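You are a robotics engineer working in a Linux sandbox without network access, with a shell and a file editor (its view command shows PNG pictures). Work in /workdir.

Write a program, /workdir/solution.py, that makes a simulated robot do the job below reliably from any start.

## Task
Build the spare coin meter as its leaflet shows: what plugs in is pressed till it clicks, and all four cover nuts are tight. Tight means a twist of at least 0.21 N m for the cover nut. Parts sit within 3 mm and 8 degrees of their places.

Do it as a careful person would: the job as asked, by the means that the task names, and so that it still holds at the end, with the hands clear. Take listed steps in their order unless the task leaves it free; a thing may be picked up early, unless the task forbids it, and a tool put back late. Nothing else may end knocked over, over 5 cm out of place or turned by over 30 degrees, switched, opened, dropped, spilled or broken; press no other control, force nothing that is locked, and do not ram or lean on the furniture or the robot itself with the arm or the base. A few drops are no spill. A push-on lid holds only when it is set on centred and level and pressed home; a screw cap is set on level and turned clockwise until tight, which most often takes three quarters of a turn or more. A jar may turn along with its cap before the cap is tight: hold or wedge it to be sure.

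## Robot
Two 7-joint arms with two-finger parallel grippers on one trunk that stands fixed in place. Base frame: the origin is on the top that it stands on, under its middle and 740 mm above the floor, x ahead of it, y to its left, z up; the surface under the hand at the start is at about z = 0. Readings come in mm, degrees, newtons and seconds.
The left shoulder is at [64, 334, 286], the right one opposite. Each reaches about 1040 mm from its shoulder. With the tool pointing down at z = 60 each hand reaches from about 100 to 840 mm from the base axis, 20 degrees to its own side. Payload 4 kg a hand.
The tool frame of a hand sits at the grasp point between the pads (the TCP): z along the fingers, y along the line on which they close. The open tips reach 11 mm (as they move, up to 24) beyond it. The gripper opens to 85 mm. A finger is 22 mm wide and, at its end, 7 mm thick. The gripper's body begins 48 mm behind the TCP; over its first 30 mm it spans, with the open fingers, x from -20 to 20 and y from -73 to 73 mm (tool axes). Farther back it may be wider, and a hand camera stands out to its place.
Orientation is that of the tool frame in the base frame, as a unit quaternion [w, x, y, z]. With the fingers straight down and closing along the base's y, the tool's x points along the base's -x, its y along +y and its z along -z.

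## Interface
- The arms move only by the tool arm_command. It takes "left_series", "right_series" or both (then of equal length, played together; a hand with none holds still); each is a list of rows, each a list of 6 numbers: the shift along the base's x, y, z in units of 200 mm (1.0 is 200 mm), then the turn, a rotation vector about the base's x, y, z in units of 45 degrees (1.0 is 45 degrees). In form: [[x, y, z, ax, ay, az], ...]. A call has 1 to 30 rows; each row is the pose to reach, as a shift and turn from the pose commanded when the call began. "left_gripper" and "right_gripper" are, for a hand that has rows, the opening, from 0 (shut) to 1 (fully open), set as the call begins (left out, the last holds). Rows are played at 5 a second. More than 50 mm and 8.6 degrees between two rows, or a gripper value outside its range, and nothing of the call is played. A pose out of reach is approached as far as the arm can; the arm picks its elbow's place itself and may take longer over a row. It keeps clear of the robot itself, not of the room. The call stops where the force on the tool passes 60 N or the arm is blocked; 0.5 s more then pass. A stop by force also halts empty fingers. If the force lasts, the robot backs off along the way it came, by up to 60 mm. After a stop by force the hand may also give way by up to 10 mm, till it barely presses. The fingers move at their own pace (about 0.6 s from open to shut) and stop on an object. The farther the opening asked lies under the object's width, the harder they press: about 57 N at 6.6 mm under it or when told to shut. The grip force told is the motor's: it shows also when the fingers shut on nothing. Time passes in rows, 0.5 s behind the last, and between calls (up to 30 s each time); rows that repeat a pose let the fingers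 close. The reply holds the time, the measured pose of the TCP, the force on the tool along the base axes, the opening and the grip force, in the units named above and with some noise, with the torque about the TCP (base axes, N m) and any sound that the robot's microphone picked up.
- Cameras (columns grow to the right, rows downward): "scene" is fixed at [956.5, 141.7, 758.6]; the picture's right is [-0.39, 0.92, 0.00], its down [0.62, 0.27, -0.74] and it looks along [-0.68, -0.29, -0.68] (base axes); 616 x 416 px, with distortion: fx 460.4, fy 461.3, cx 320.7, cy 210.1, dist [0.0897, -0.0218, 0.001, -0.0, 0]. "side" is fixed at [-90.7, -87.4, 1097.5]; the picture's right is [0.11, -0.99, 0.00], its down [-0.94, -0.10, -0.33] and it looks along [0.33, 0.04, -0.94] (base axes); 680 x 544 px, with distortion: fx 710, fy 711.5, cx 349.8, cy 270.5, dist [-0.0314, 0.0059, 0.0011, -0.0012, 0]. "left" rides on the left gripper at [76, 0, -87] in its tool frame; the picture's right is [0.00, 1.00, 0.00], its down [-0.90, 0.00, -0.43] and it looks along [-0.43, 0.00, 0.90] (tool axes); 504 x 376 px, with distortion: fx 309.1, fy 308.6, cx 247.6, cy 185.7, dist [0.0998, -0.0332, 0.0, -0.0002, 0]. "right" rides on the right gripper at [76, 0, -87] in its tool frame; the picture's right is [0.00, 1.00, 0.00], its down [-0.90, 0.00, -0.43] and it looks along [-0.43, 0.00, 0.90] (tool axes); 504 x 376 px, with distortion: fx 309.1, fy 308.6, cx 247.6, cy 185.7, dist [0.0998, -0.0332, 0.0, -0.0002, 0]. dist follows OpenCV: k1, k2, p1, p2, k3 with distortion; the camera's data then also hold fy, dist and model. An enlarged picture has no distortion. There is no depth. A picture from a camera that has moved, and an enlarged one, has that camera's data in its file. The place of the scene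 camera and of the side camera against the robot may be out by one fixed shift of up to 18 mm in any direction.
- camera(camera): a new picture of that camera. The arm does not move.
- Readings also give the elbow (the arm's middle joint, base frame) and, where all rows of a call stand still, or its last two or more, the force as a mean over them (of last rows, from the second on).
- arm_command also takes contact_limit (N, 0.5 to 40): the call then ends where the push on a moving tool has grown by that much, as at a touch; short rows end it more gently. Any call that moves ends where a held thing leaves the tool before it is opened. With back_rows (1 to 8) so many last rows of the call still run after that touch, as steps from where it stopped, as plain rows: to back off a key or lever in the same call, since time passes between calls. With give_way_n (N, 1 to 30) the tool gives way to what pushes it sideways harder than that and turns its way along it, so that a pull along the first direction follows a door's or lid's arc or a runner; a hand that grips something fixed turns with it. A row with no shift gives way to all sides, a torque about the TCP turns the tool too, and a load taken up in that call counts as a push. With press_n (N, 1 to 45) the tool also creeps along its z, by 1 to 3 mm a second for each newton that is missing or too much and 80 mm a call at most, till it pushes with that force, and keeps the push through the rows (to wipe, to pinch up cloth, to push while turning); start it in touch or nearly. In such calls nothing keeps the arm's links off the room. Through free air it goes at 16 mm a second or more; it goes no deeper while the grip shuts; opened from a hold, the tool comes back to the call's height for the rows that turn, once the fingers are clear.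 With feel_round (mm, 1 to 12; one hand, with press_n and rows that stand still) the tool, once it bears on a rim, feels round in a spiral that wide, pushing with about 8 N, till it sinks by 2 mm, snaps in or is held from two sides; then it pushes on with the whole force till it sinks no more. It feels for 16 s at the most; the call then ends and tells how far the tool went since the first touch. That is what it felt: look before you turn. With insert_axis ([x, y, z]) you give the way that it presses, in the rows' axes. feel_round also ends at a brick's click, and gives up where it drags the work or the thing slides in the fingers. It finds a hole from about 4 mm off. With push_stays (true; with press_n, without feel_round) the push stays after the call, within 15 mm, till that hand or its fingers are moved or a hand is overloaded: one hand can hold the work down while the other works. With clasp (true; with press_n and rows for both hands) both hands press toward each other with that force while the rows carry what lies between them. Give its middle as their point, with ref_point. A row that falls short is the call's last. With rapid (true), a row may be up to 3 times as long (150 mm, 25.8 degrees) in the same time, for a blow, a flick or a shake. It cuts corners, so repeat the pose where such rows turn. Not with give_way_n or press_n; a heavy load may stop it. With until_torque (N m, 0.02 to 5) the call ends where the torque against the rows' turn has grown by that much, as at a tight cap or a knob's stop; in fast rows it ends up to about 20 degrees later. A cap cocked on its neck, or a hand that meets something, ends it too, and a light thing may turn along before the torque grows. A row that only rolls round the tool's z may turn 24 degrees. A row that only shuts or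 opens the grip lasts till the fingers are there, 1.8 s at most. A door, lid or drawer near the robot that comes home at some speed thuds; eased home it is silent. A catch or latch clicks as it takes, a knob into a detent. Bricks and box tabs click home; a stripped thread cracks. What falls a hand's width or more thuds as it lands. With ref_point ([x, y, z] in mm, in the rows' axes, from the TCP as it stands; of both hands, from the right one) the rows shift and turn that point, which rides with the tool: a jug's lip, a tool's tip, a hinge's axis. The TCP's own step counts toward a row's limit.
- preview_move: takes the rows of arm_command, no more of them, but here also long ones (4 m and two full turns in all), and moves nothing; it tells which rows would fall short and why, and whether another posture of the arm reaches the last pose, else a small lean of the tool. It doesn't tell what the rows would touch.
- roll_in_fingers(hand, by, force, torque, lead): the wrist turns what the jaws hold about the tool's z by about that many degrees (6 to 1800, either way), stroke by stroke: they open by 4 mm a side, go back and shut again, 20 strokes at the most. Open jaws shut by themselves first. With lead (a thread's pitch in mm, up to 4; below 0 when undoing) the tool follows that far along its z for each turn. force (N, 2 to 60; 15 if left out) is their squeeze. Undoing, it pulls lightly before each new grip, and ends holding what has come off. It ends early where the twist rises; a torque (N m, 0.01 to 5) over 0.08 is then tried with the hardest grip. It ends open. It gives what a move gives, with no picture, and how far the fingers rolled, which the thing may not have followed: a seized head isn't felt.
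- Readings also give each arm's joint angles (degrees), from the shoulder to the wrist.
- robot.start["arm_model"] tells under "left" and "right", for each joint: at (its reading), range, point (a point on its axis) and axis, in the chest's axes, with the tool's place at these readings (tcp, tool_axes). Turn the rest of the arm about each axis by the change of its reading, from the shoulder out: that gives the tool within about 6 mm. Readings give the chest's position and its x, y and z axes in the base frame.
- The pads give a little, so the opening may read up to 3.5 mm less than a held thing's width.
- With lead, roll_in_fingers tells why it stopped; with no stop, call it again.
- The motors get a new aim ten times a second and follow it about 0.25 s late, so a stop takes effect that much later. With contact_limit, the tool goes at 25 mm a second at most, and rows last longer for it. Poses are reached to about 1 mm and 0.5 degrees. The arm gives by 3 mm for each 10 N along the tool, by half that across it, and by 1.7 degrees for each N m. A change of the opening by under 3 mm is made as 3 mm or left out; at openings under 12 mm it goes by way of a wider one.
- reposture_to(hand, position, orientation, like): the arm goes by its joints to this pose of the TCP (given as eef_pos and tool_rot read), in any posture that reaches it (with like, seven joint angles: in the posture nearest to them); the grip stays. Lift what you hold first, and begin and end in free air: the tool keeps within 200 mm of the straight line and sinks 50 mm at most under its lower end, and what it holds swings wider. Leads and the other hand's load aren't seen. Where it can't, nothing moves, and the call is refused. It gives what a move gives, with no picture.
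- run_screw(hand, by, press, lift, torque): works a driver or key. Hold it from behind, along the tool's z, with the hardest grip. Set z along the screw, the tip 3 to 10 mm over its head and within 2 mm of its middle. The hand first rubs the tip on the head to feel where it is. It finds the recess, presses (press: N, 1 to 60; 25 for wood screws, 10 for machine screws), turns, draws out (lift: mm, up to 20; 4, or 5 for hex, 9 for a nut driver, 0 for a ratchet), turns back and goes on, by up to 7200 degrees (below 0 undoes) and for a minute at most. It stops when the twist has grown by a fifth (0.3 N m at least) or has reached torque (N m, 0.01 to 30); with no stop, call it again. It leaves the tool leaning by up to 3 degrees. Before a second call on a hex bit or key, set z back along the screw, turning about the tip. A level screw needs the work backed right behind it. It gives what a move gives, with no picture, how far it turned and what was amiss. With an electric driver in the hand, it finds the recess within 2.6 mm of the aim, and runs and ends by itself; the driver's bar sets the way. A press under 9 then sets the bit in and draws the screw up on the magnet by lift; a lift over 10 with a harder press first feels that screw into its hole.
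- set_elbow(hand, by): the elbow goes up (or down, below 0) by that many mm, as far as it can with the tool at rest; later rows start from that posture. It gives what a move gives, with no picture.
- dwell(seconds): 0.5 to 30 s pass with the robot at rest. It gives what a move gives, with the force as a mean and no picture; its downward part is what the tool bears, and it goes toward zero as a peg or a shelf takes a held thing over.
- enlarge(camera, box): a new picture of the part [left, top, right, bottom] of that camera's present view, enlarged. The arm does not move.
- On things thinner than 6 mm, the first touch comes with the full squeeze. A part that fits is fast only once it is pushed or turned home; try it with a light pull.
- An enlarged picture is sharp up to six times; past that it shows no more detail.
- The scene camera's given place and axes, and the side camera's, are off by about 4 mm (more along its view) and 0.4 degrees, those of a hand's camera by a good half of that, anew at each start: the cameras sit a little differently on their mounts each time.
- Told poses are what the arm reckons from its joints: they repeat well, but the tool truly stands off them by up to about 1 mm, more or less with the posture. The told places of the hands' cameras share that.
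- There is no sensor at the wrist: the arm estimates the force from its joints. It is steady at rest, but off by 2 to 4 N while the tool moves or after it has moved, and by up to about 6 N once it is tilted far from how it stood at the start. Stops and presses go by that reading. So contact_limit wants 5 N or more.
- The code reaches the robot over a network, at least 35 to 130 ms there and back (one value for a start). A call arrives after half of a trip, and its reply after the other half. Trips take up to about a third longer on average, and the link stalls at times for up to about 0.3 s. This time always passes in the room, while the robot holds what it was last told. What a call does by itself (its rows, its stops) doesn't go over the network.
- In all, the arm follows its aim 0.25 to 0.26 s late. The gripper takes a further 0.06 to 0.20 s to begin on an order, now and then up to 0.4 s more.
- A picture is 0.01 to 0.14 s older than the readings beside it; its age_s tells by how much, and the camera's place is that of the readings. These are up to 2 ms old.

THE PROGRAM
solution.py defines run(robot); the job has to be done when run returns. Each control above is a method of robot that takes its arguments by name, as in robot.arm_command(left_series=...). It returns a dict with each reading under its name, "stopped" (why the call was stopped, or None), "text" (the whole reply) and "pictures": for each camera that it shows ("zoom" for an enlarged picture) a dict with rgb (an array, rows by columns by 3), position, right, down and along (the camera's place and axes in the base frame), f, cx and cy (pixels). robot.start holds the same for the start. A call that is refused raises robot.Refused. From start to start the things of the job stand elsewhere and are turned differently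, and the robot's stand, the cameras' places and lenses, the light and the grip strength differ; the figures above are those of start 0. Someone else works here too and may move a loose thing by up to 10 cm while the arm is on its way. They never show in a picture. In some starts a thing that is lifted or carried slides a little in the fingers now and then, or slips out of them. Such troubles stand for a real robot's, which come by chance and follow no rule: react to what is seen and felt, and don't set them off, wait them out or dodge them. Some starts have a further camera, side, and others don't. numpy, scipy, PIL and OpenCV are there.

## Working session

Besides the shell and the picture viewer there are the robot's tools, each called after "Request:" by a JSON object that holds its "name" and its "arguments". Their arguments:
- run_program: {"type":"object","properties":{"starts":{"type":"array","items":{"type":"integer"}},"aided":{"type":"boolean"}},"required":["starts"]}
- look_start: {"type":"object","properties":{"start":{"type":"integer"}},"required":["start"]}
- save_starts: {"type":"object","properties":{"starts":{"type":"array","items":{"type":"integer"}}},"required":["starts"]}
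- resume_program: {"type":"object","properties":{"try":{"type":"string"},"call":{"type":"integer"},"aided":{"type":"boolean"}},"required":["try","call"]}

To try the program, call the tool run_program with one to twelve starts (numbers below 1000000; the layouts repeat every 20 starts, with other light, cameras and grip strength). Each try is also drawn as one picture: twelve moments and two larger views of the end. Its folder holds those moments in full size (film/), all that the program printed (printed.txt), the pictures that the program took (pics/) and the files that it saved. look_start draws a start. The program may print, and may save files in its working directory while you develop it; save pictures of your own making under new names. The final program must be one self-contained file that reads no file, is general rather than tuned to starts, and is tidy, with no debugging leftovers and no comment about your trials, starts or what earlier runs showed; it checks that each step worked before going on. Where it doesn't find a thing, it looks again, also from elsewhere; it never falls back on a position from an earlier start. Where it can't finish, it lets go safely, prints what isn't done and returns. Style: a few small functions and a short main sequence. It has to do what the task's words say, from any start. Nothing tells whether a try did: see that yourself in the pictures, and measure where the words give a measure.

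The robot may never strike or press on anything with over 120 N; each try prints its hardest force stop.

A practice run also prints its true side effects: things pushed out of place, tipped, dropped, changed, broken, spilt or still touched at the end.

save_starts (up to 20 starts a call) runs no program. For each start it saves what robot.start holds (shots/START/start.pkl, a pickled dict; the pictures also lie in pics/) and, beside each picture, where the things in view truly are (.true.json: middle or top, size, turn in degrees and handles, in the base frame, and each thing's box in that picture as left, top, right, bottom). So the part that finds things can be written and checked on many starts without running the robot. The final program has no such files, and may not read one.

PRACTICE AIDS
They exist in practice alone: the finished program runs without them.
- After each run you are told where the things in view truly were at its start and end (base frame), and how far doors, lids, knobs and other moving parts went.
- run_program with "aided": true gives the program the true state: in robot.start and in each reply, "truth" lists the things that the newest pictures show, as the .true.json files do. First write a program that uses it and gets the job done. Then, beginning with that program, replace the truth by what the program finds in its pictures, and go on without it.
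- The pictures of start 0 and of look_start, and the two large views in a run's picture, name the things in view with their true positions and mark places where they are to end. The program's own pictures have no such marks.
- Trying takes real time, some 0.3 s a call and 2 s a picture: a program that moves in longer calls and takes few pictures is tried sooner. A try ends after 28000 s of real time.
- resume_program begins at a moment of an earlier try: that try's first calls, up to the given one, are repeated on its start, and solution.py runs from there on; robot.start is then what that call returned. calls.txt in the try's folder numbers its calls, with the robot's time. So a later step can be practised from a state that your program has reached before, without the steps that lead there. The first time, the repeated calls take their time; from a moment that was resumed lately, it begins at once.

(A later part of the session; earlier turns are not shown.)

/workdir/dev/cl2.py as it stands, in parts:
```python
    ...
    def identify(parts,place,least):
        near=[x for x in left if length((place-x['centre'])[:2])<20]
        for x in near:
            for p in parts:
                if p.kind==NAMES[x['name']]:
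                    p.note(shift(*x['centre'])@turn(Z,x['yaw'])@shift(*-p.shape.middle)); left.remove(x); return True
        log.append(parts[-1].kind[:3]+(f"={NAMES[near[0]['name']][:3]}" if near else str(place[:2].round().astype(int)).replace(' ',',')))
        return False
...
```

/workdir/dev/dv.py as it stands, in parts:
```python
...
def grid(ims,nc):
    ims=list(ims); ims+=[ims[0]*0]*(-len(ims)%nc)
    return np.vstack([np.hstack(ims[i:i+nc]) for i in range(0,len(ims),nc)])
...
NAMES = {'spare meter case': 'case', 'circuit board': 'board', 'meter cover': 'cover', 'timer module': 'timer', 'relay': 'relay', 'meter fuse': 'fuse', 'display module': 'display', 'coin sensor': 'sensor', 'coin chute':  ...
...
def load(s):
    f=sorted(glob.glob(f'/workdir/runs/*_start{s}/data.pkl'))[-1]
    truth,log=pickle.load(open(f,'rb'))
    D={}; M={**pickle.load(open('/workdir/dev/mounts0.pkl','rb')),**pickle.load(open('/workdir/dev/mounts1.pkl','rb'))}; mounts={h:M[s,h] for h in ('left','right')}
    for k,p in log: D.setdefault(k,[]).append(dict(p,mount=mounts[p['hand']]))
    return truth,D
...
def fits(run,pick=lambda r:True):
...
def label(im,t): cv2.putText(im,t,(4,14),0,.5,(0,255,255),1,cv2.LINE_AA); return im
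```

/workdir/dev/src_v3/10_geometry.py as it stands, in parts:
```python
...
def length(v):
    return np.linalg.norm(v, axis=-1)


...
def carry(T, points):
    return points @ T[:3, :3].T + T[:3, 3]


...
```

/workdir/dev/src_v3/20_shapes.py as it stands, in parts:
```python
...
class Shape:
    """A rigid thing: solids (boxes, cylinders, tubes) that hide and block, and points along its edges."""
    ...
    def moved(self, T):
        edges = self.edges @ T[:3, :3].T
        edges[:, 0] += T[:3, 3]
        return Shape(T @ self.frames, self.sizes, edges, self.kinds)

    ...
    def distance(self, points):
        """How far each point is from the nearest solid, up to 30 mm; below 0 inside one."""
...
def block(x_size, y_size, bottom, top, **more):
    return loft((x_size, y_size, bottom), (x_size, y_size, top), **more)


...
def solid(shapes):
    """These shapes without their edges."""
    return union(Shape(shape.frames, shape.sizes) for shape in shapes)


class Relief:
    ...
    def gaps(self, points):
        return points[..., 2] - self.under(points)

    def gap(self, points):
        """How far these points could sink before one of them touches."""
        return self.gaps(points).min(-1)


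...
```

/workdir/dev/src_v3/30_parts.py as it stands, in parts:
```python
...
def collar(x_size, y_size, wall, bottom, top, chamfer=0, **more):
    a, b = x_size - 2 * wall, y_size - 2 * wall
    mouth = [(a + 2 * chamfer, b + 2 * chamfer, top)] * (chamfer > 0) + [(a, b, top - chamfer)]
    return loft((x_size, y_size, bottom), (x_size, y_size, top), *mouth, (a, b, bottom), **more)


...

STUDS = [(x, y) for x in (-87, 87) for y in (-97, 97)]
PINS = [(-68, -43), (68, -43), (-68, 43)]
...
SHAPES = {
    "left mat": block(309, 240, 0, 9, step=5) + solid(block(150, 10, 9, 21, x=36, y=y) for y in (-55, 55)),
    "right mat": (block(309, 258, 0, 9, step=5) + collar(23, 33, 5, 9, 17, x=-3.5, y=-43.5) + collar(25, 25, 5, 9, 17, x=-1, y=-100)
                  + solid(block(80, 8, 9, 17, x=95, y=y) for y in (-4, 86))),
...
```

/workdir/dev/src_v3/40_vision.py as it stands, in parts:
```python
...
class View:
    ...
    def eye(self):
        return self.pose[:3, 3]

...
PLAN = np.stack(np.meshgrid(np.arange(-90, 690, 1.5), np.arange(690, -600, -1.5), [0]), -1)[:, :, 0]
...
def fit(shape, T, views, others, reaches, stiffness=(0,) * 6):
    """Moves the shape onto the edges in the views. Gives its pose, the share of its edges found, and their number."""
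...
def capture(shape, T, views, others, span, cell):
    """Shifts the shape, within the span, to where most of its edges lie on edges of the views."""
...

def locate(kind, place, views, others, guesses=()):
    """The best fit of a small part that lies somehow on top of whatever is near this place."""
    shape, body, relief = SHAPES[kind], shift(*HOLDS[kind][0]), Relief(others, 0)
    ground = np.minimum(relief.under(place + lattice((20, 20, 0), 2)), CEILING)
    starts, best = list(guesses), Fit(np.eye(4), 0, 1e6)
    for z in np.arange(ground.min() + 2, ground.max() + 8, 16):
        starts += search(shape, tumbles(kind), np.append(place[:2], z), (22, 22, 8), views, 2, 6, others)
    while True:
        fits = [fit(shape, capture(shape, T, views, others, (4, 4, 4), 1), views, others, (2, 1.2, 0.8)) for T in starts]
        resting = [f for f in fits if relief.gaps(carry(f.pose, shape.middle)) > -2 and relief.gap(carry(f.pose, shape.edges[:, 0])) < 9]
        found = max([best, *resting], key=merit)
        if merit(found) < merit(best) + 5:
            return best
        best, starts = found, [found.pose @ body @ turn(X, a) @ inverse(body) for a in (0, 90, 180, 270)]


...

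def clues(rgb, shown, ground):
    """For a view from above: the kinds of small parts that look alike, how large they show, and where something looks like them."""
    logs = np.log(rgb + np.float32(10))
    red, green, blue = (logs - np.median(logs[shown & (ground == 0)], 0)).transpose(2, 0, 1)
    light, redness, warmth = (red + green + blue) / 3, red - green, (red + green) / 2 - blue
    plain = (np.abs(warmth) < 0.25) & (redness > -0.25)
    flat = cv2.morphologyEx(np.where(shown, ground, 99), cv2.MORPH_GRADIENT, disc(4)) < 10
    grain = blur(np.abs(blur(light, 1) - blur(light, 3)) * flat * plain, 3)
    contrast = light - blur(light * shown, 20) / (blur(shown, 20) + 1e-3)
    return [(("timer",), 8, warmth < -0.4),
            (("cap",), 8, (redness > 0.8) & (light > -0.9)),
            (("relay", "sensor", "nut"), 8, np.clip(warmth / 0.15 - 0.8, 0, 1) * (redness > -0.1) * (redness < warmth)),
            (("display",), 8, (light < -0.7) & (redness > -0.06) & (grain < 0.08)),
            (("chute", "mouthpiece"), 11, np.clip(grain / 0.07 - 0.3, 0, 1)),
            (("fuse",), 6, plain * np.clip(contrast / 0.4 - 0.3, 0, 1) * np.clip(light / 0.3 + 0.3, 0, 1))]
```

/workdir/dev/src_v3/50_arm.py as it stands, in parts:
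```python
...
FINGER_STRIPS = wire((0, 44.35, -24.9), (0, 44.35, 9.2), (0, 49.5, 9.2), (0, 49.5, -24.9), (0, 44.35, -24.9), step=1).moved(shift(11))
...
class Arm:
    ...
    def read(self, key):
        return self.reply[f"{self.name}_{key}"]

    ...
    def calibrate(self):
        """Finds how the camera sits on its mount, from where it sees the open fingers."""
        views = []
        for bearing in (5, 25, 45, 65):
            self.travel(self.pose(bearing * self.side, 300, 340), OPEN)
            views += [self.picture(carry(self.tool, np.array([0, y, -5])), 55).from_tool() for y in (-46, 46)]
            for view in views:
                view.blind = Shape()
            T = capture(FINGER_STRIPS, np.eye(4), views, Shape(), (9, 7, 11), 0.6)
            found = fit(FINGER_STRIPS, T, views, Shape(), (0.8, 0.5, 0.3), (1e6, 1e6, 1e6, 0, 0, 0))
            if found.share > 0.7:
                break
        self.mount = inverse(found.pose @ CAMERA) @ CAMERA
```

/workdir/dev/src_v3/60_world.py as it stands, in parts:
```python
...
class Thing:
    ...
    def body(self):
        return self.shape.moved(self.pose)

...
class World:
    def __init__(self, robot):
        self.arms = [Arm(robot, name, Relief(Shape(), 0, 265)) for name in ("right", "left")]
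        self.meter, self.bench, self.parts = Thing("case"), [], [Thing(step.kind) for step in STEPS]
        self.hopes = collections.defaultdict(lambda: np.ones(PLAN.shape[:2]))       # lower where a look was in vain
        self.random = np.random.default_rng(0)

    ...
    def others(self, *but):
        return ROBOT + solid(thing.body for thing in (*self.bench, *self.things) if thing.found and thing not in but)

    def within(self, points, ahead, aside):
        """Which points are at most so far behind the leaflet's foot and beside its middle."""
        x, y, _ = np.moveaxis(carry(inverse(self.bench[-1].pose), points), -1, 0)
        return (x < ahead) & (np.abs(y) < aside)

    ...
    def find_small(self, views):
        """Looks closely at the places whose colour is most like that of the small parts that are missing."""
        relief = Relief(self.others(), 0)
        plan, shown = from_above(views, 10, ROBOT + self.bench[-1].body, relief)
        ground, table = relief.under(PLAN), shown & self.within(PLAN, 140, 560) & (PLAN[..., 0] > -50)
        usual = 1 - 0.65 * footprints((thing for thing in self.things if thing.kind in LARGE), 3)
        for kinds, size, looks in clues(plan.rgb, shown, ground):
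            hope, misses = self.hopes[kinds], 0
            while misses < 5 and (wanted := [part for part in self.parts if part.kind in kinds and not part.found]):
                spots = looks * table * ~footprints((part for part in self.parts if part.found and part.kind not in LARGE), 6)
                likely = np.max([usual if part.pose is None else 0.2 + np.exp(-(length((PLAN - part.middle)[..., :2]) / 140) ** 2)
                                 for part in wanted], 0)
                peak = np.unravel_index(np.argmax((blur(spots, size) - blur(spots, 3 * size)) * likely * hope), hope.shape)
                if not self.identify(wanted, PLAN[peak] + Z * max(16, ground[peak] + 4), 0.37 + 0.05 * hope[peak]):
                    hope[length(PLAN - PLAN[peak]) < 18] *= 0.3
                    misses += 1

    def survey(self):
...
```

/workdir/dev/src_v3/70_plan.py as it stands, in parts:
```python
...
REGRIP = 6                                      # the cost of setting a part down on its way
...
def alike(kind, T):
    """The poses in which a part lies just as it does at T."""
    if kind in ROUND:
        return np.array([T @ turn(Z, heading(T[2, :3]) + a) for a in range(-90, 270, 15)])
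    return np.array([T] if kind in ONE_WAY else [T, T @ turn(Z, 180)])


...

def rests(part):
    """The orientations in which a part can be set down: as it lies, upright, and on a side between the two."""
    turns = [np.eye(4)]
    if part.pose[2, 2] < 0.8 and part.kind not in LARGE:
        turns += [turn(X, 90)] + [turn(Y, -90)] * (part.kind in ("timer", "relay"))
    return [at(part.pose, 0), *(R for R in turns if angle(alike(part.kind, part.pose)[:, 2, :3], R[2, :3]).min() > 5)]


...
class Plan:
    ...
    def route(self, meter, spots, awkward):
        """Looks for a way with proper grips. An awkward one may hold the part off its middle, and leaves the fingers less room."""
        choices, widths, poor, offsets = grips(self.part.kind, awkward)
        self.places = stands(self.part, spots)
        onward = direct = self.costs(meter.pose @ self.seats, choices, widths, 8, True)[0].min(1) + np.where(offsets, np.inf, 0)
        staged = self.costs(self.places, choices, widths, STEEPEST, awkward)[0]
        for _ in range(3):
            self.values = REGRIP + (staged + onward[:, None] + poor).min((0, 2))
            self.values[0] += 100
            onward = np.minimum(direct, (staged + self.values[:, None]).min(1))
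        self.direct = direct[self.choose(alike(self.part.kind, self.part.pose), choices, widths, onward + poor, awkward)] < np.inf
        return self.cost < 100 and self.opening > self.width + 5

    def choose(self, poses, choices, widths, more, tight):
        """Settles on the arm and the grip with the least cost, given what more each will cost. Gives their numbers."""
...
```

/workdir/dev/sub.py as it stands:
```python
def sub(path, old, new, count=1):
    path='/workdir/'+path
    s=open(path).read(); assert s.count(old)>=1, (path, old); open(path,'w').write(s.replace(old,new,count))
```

```bash
cd /workdir && python3 - <<'EOF'
exec(open('/workdir/dev/sub.py').read())
sub('src/30_parts.py','''    "left mat": block(309, 240, 0, 9, step=5) + solid(block(150, 10, 9, 21, x=36, y=y) for y in (-55, 55)),
    "right mat": (block(309, 258, 0, 9, step=5) + collar(''','''    "left mat": mat(309, 240) + solid(block(150, 10, 9, 21, x=36, y=y) for y in (-55, 55)),
    "right mat": (mat(309, 258) + collar(''')
sub('src/30_parts.py','''STUDS = [''','''def mat(x_size, y_size):
    """A mat, solid down into the table."""
    return block(x_size, y_size, 0, 9, step=5) + solid([block(x_size, y_size, -20, 9, step=100)])


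STUDS = [''')
sub('src/40_vision.py','''def locate(kind,''','''def lies_on(body, others, relief):
    """Tells whether a body rests on the table or on other things, neither over them nor sunk into them."""
    points = body.edges[:, 0]
    return relief.gaps(body.middle) > -2 and relief.gap(points) < 9 and np.minimum(others.distance(points), points[:, 2]).min() > -6.5


def locate(kind,''')
sub('src/40_vision.py','''        resting = [f for f in fits if relief.gaps(carry(f.pose, shape.middle)) > -2 and relief.gap(carry(f.pose, shape.edges[:, 0])) < 9]
        found = max([best, *resting], key=merit)
''','''        found = max([best, *(f for f in fits if lies_on(shape.moved(f.pose), others, relief))], key=merit)
''')
sub('src/40_vision.py','''def clues(rgb, shown, ground):
    """For a view from above: the kinds of small parts that look alike, how large they show, and where something looks like them."""
    logs = np.log(rgb + np.float32(10))
    red, green, blue = (logs - np.median(logs[shown & (ground == 0)], 0)).transpose(2, 0, 1)
''','''def clues(rgb, shown, ground, table):
    """For a view from above: the kinds of small parts that look alike, how large they show, and where something looks like them."""
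    logs = np.log(rgb + np.float32(10))
    red, green, blue = (logs - np.median(logs[table & shown & (ground == 0)], 0)).transpose(2, 0, 1)
''')
sub('src/40_vision.py','''(redness > -0.1) * (redness < warmth)''','''(redness > -0.3 * warmth) * (redness < warmth)''')
sub('src/60_world.py','''in clues(plan.rgb, shown, ground):''','''in clues(plan.rgb, shown, ground, self.within(PLAN, 0, 400) & (PLAN[..., 0] > 50)):''')
sub('src/60_world.py','''while misses < 5 and''','''while misses < 7 and''')
sub('src/60_world.py','''                if not self.identify(wanted, PLAN[peak] + Z * max(16, ground[peak] + 4), 0.37 + 0.05 * hope[peak]):
                    hope[length(PLAN - PLAN[peak]) < 18] *= 0.3
                    misses += 1
''','''                hit = self.identify(wanted, PLAN[peak] + Z * max(16, ground[peak] + 4), 0.37 + 0.05 * hope[peak])
                hope[length(PLAN - PLAN[peak]) < 18] *= 0.7 if hit else 0.3
                misses += not hit
''')
sub('src/60_world.py','''# lower where a look was in vain''','''# lower where it has looked before''')
sub('src/50_arm.py','''(9, 7, 11), 0.6)''','''(11, 8, 16), 0.6)''')
sub('src/70_plan.py','''            self.values = REGRIP + (staged + onward[:, None] + poor).min((0, 2))
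''','''            self.values = REGRIP * (2 - upright(self.places)) + (staged + onward[:, None] + poor).min((0, 2))
''')
sub('src/70_plan.py','''        self.direct = direct[self.choose(alike(self.part.kind, self.part.pose), choices, widths, onward + poor, awkward)] < np.inf
''','''        chosen = self.choose(alike(self.part.kind, self.part.pose), choices, widths, onward + poor, awkward)
        self.direct = direct[chosen] < np.inf and upright(self.pose)
''')
sub('src/70_plan.py','''def rests(part):''','''def upright(poses):
    return poses[..., 2, 2] > 0.95


def rests(part):''')
EOF
time dev/par.sh dev/cl2.py; cat > /tmp/t.py <<'EOF'
exec(open('/workdir/dev/dv.py').read())
for run in ['030_start102','030_start113','032_start100','032_start103','033_start105','033_start106','033_start108','033_start109']:
    for r in fits(run,lambda r:r['tag']=='calib'):
        t=time.time(); T = capture(FINGER_STRIPS, np.eye(4), r['views'], Shape(), (11,8,16), 0.6)
        f = fit(FINGER_STRIPS, T, r['views'], Shape(), (0.8, 0.5, 0.3), (1e6, 1e6, 1e6, 0, 0, 0)); print((f.pose-r['pose'])[:3,3].round(1),round(f.share,2),round(time.time()-t,1),end=' | ')
EOF
/usr/bin/time -f %MKB python3 /tmp/t.py
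```

```text
030_start102 0  
032_start100 0  
033_start105 0  
033_start108 0  
41 1 dis[,396,-276] 
43 8 rel[,358,-165] dis[-30,-56] dis[264,222] dis[516,252] dis[,531,-225] dis[516,,36] dis[516,172] dis[516,234] MISSING display
45 0  
48 0  
50 0  
52 6 dis[452,-70] dis[,388,-372] chu[,420,-381] chu=fus chu[,328,-130] chu[,434,-393] 
54 0  
56 2 dis[,466,-168] dis[,514,-124] 
58 0  
60 1 dis[465,-30] 
total 18
030_start113 0  
032_start103 1 rel[,362,-165] 
033_start106 5 dis[519,201] dis[520,132] dis[-27,-56] dis[520,183] dis[520,150] 
033_start109 0  
42 0  
44 1 rel[,358,-362] 
46 1 dis[406,,51] 
49 0  
51 0  
53 1 dis[,135,-105] 
55 0  
57 2 dis[,218,-460] dis[,216,-219] 
59 2 dis[-33,-58] dis[518,,42] 
67 3 rel[,440,-315] rel[,358,-366] rel[,458,-312] 
total 16
real	0m30.722s
user	0m56.645s
sys	0m2.191s
bash: /usr/bin/time: No such file or directory
```

```bash
cd /workdir && cat > /tmp/t2.py <<'EOF'
exec(open('/workdir/dev/dv.py').read())
C=pickle.load(open('/workdir/dev/comps.pkl','rb')); ims=[]
for name,(rgb,shown,ground,t,mid) in C.items():
    logs=np.log(rgb+np.float32(10)); b=np.median(logs[shown&(ground==0)&mid],0)
    r,g,bl=(logs-b).transpose(2,0,1); light,redness,warmth=(r+g+bl)/3,r-g,(r+g)/2-bl
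    x=[x for x in t if NAMES.get(x['name'])=='display'][0]; m=length((PLAN-x['centre'])[...,:2])<9
    mat=shown&(ground>7)&(ground<11)&(PLAN[...,1]<x['centre'][1]+300)
    q=lambda a:np.percentile(a,[10,50,90]).round(2)
    print(f'{name[-8:]:8} dis L{q(light[m])} R{q(redness[m])} W{q(warmth[m])}  mat L{q(light[mat])} R{q(redness[mat])} W{np.median(warmth[mat]):.2f}')
    i,j=np.argwhere(m).mean(0).astype(int); c=clues(rgb,shown,ground,mid)[3][2]
    s=(slice(i-40,i+40),slice(j-40,j+40)); ims.append(label(cv2.resize(np.hstack([(255*(rgb[s][:,:,::-1]/255.)**.7).astype('u1'),cv2.cvtColor(np.uint8(255*c[s]),cv2.COLOR_GRAY2BGR)]),None,fx=2,fy=2),name[-3:]))
cv2.imwrite('dev/m.png',grid(ims,5))
EOF
python3 /tmp/t2.py; python3 /tmp/t.py
```

```text
start102 dis L[-1.31 -1.04 -0.86] R[0.03 0.06 0.1 ] W[-0.03  0.    0.03]  mat L[-1.03 -0.47 -0.31] R[-0.12 -0.09  0.03] W-0.01
start113 dis L[-0.96 -0.89 -0.87] R[0.05 0.05 0.07] W[-0.02 -0.01  0.  ]  mat L[-1.27 -0.53 -0.3 ] R[-0.11 -0.08  0.19] W0.00
start100 dis L[-1.16 -0.88 -0.83] R[-0.06 -0.04 -0.  ] W[-0.11 -0.09 -0.07]  mat L[-1.08 -0.47 -0.25] R[-0.21 -0.17 -0.04] W-0.10
start103 dis L[-1.14 -1.09 -1.06] R[0.03 0.05 0.07] W[-0.03 -0.01  0.01]  mat L[-1.23 -0.57 -0.4 ] R[-0.14 -0.1   0.05] W-0.01
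start105 dis L[-0.94 -0.89 -0.86] R[0.06 0.08 0.1 ] W[-0.    0.01  0.03]  mat L[-1.04 -0.47 -0.3 ] R[-0.09 -0.06  0.06] W0.01
start106 dis L[-1.07 -1.01 -0.98] R[0.05 0.07 0.09] W[0.02 0.04 0.05]  mat L[-1.11 -0.54 -0.35] R[-0.11 -0.07  0.07] W0.02
start108 dis L[-1.07 -0.96 -0.87] R[0.01 0.04 0.07] W[-0.04 -0.01  0.  ]  mat L[-1.21 -0.57 -0.39] R[-0.13 -0.1   0.03] W-0.02
start109 dis L[-1.41 -1.32 -1.2 ] R[1.13 1.32 1.44] W[0.63 0.76 0.86]  mat L[-1.42 -0.72 -0.48] R[-0.1  -0.07  0.31] W0.02
41       dis L[-0.81 -0.62 -0.56] R[0.11 0.12 0.13] W[0.07 0.08 0.09]  mat L[-1.16 -0.52 -0.25] R[-0.11 -0.03  0.19] W0.07
42       dis L[-1.22 -1.01 -0.92] R[0.03 0.04 0.08] W[-0.02  0.01  0.05]  mat L[-1.06 -0.49 -0.36] R[-0.12 -0.09  0.03] W-0.00
43       dis L[-1.12 -1.01 -0.98] R[0.05 0.07 0.09] W[0.01 0.03 0.05]  mat L[-1.28 -0.54 -0.38] R[-0.1  -0.07  0.06] W0.02
44       dis L[-1.12 -0.99 -0.95] R[0.03 0.05 0.07] W[-0.02  0.    0.02]  mat L[-1.52 -0.66 -0.37] R[-0.13 -0.09  0.23] W-0.01
45       dis L[-1.24 -0.94 -0.81] R[0.05 0.06 0.07] W[-0.01  0.01  0.02]  mat L[-1.14 -0.55 -0.38] R[-0.12 -0.09  0.03] W-0.01
46       dis L[-1.07 -1.02 -0.99] R[0.05 0.06 0.09] W[0.   0.01 0.03]  mat L[-1.08 -0.54 -0.33] R[-0.11 -0.07  0.06] W0.01
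48       dis L[-1.12 -0.97 -0.87] R[0.01 0.03 0.06] W[-0.04 -0.02  0.  ]  mat L[-1.21 -0.52 -0.35] R[-0.14 -0.1   0.03] W-0.02
49       dis L[-1.3  -1.22 -1.06] R[1.19 1.33 1.48] W[0.63 0.78 0.88]  mat L[-1.26 -0.57 -0.33] R[-0.12 -0.08  0.09] W-0.00
50       dis L[-1.14 -1.   -0.96] R[0.01 0.05 0.07] W[-0.01  0.    0.02]  mat L[-1.27 -0.54 -0.32] R[-0.13 -0.09  0.05] W-0.01
51       dis L[-1.35 -1.25 -1.16] R[0.83 1.21 1.39] W[0.49 0.7  0.82]  mat L[-1.18 -0.57 -0.35] R[-0.11 -0.07  0.1 ] W0.00
52       dis L[-0.99 -0.9  -0.86] R[0.07 0.09 0.11] W[0.01 0.04 0.08]  mat L[-1.21 -0.65 -0.33] R[-0.08 -0.04  0.11] W0.04
53       dis L[-1.21 -1.05 -0.97] R[0.07 0.09 0.1 ] W[-0.    0.01  0.02]  mat L[-1.2  -0.54 -0.34] R[-0.09 -0.06  0.07] W0.01
54       dis L[-1.01 -0.81 -0.74] R[0.02 0.04 0.06] W[-0.04 -0.03 -0.01]  mat L[-1.24 -0.52 -0.35] R[-0.13 -0.09  0.12] W-0.02
55       dis L[-1.05 -1.   -0.84] R[0.02 0.05 0.06] W[-0.03 -0.01  0.01]  mat L[-1.27 -0.6  -0.34] R[-0.12 -0.08  0.05] W-0.01
56       dis L[-1.4  -1.13 -1.06] R[0.03 0.07 0.11] W[-0.03 -0.01  0.02]  mat L[-1.3  -0.51 -0.33] R[-0.11 -0.07  0.07] W-0.01
57       dis L[-1.4  -1.27 -1.22] R[0.06 0.08 0.09] W[0.01 0.02 0.04]  mat L[-1.22 -0.6  -0.38] R[-0.11 -0.08  0.06] W-0.00
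58       dis L[-1.   -0.83 -0.71] R[-0.01 -0.    0.02] W[-0.06 -0.05 -0.02]  mat L[-1.14 -0.48 -0.33] R[-0.15 -0.11  0.02] W-0.03
59       dis L[-0.94 -0.85 -0.82] R[0.11 0.11 0.13] W[0.04 0.05 0.07]  mat L[-1.32 -0.47 -0.31] R[-0.11 -0.04  0.11] W0.04
60       dis L[-1.34 -1.15 -0.98] R[0.06 0.08 0.12] W[-0.01  0.02  0.04]  mat L[-1.29 -0.5  -0.31] R[-0.1  -0.07  0.07] W0.01
67       dis L[-0.81 -0.76 -0.68] R[-0.01  0.    0.04] W[-0.08 -0.06 -0.03]  mat L[-1.08 -0.49 -0.23] R[-0.15 -0.12  0.03] W-0.05
[ 0. -0. -0.] 0.9 1.8 | [ 0. -0. -0.] 0.87 1.3 | [-0. -0. -0.] 0.91 1.7 | [-0. -0.  0.] 0.89 1.5 | [0. 0. 0.] 0.84 1.4 | [ 0. -0. -0.] 0.91 1.2 | [-0.  0. -0.] 0.91 1.5 | [-0.  0. -0.] 0.86 1.3 | [-0.  0.  0.] 0.88 1.4 | [-0.  0. -0.] 0.93 1.4 | [-0. -0. -0.] 0.91 1.4 | [ 0.  0. -0.] 0.87 1.1 | [ 0. -0.  0.] 0.89 1.5 | [ 0. -0. -0.] 0.91 1.1 | [ 0. -0. -0.] 0.86 1.5 | [0. 0. 0.] 0.84 1.4 | 
```

View /workdir/dev/m.png

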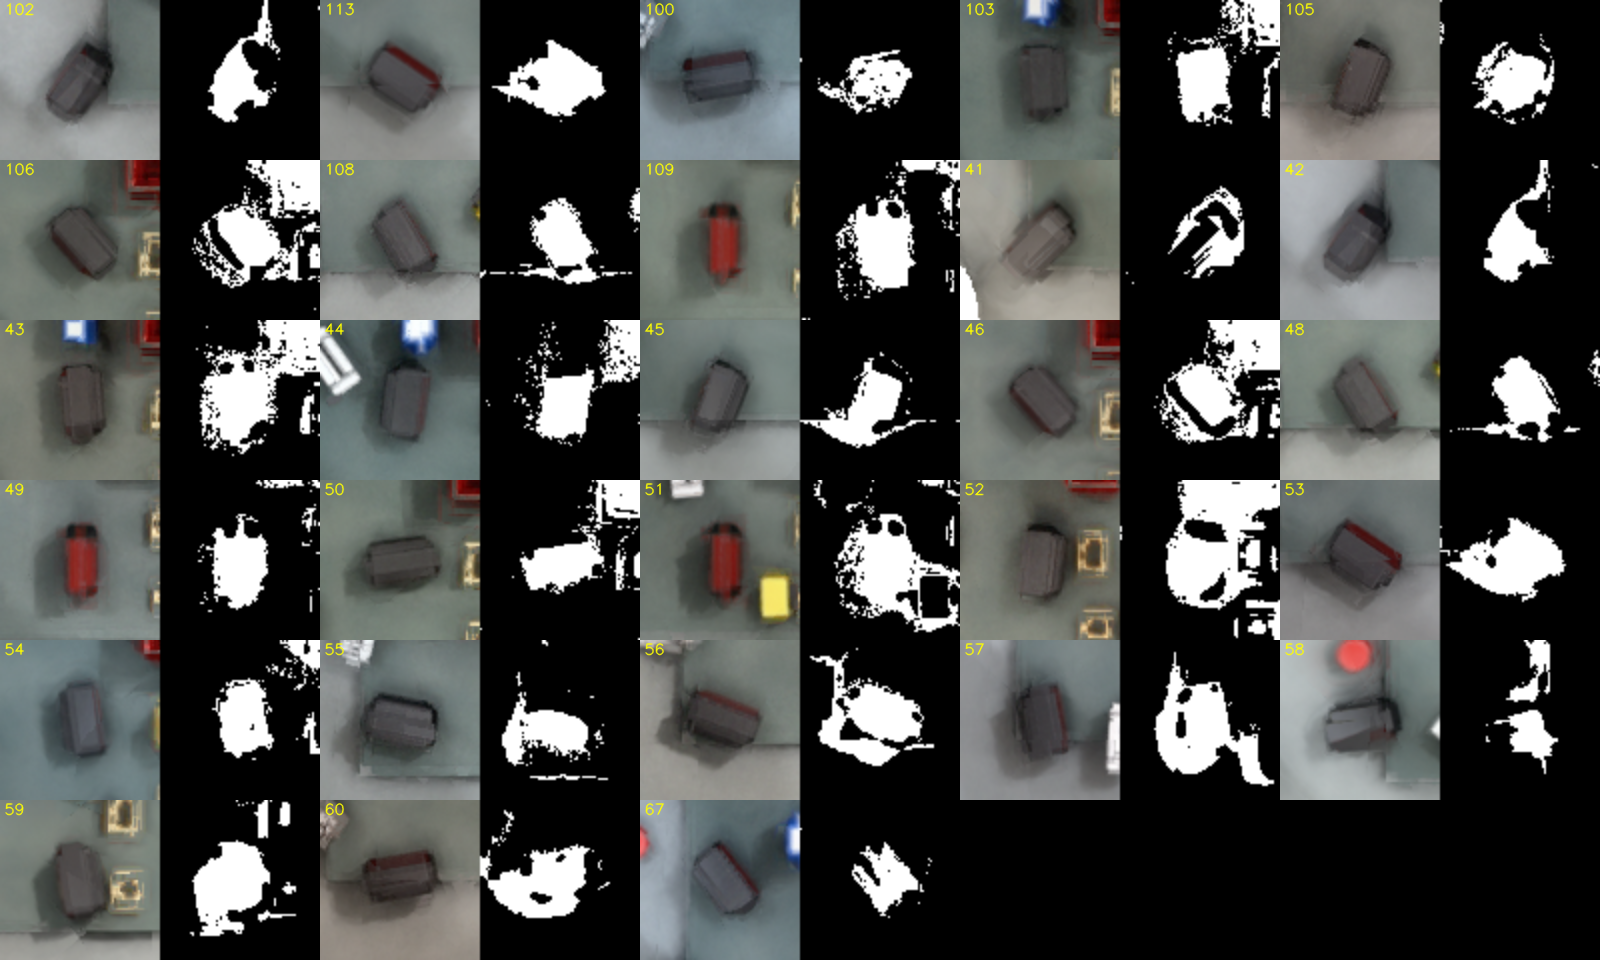

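```bash
cd /workdir; ls; wc -l src/*; cat dev/cl2.py; cat dev/par.sh; grep -n "def clues" -A70 src/40_vision.py
```

```text
dev
mk.sh
pics
runs
shots
solution.py
src
start0
   89 src/10_geometry.py
  202 src/20_shapes.py
  100 src/30_parts.py
  289 src/40_vision.py
  293 src/50_arm.py
  158 src/60_world.py
  152 src/70_plan.py
  217 src/80_work.py
 1500 total
# rank of true parts among the clue peaks
__name__='x'
exec(open('/workdir/dev/cl.py').read())
S={**pickle.load(open('/workdir/dev/surv0.pkl','rb')),**pickle.load(open('/workdir/dev/surv1.pkl','rb'))}
def setup(name):
    lay,bench,large,V=S[name]; w=World(NoRobot()); w.bench=[Thing(*b) for b in bench]
    for k,T in large: next(t for t in w.things if t.kind==k).note(T)
    return w,[unplain(v) for v in V],TR[lay]
def trial(name):
    w,V,t=setup(name); log=[]; left=[x for x in t if NAMES.get(x['name']) not in (None,*LARGE)]
    def identify(parts,place,least):
        near=[x for x in left if length((place-x['centre'])[:2])<20]
        for x in near:
            for p in parts:
                if p.kind==NAMES[x['name']]:
                    p.note(shift(*x['centre'])@turn(Z,x['yaw'])@shift(*-p.shape.middle)); left.remove(x); return True
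        log.append(parts[-1].kind[:3]+(f"={NAMES[near[0]['name']][:3]}" if near else str(place[:2].round().astype(int)).replace(' ',',')))
        return False
    w.identify=identify; w.find_small(V)
    return log,[p.kind for p in w.parts if not p.found]
if sys.argv[1] in '01':
    n=0
    for name in sorted(S)[int(sys.argv[1])::2]:
        log,miss=trial(name); n+=len(log); print(name,len(log),' '.join(log),'MISSING' if miss else '',*miss,flush=True)
    print('total',n)
#!/bin/bash
export OMP_NUM_THREADS=1 OPENBLAS_NUM_THREADS=1
f=$1; shift
python3 $f 0 "$@" > /tmp/a.txt 2>&1 & python3 $f 1 "$@" > /tmp/b.txt 2>&1; wait; cat /tmp/a.txt /tmp/b.txt
275:def clues(rgb, shown, ground, table):
276-    """For a view from above: the kinds of small parts that look alike, how large they show, and where something looks like them."""
277-    logs = np.log(rgb + np.float32(10))
278-    red, green, blue = (logs - np.median(logs[table & shown & (ground == 0)], 0)).transpose(2, 0, 1)
279-    light, redness, warmth = (red + green + blue) / 3, red - green, (red + green) / 2 - blue
280-    plain = (np.abs(warmth) < 0.25) & (redness > -0.25)
281-    flat = cv2.morphologyEx(np.where(shown, ground, 99), cv2.MORPH_GRADIENT, disc(4)) < 10
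282-    grain = blur(np.abs(blur(light, 1) - blur(light, 3)) * flat * plain, 3)
283-    contrast = light - blur(light * shown, 20) / (blur(shown, 20) + 1e-3)
284-    return [(("timer",), 8, warmth < -0.4),
285-            (("cap",), 8, (redness > 0.8) & (light > -0.9)),
286-            (("relay", "sensor", "nut"), 8, np.clip(warmth / 0.15 - 0.8, 0, 1) * (redness > -0.3 * warmth) * (redness < warmth)),
287-            (("display",), 8, (light < -0.7) & (redness > -0.06) & (grain < 0.08)),
288-            (("chute", "mouthpiece"), 11, np.clip(grain / 0.07 - 0.3, 0, 1)),
289-            (("fuse",), 6, plain * np.clip(contrast / 0.4 - 0.3, 0, 1) * np.clip(light / 0.3 + 0.3, 0, 1))]
```

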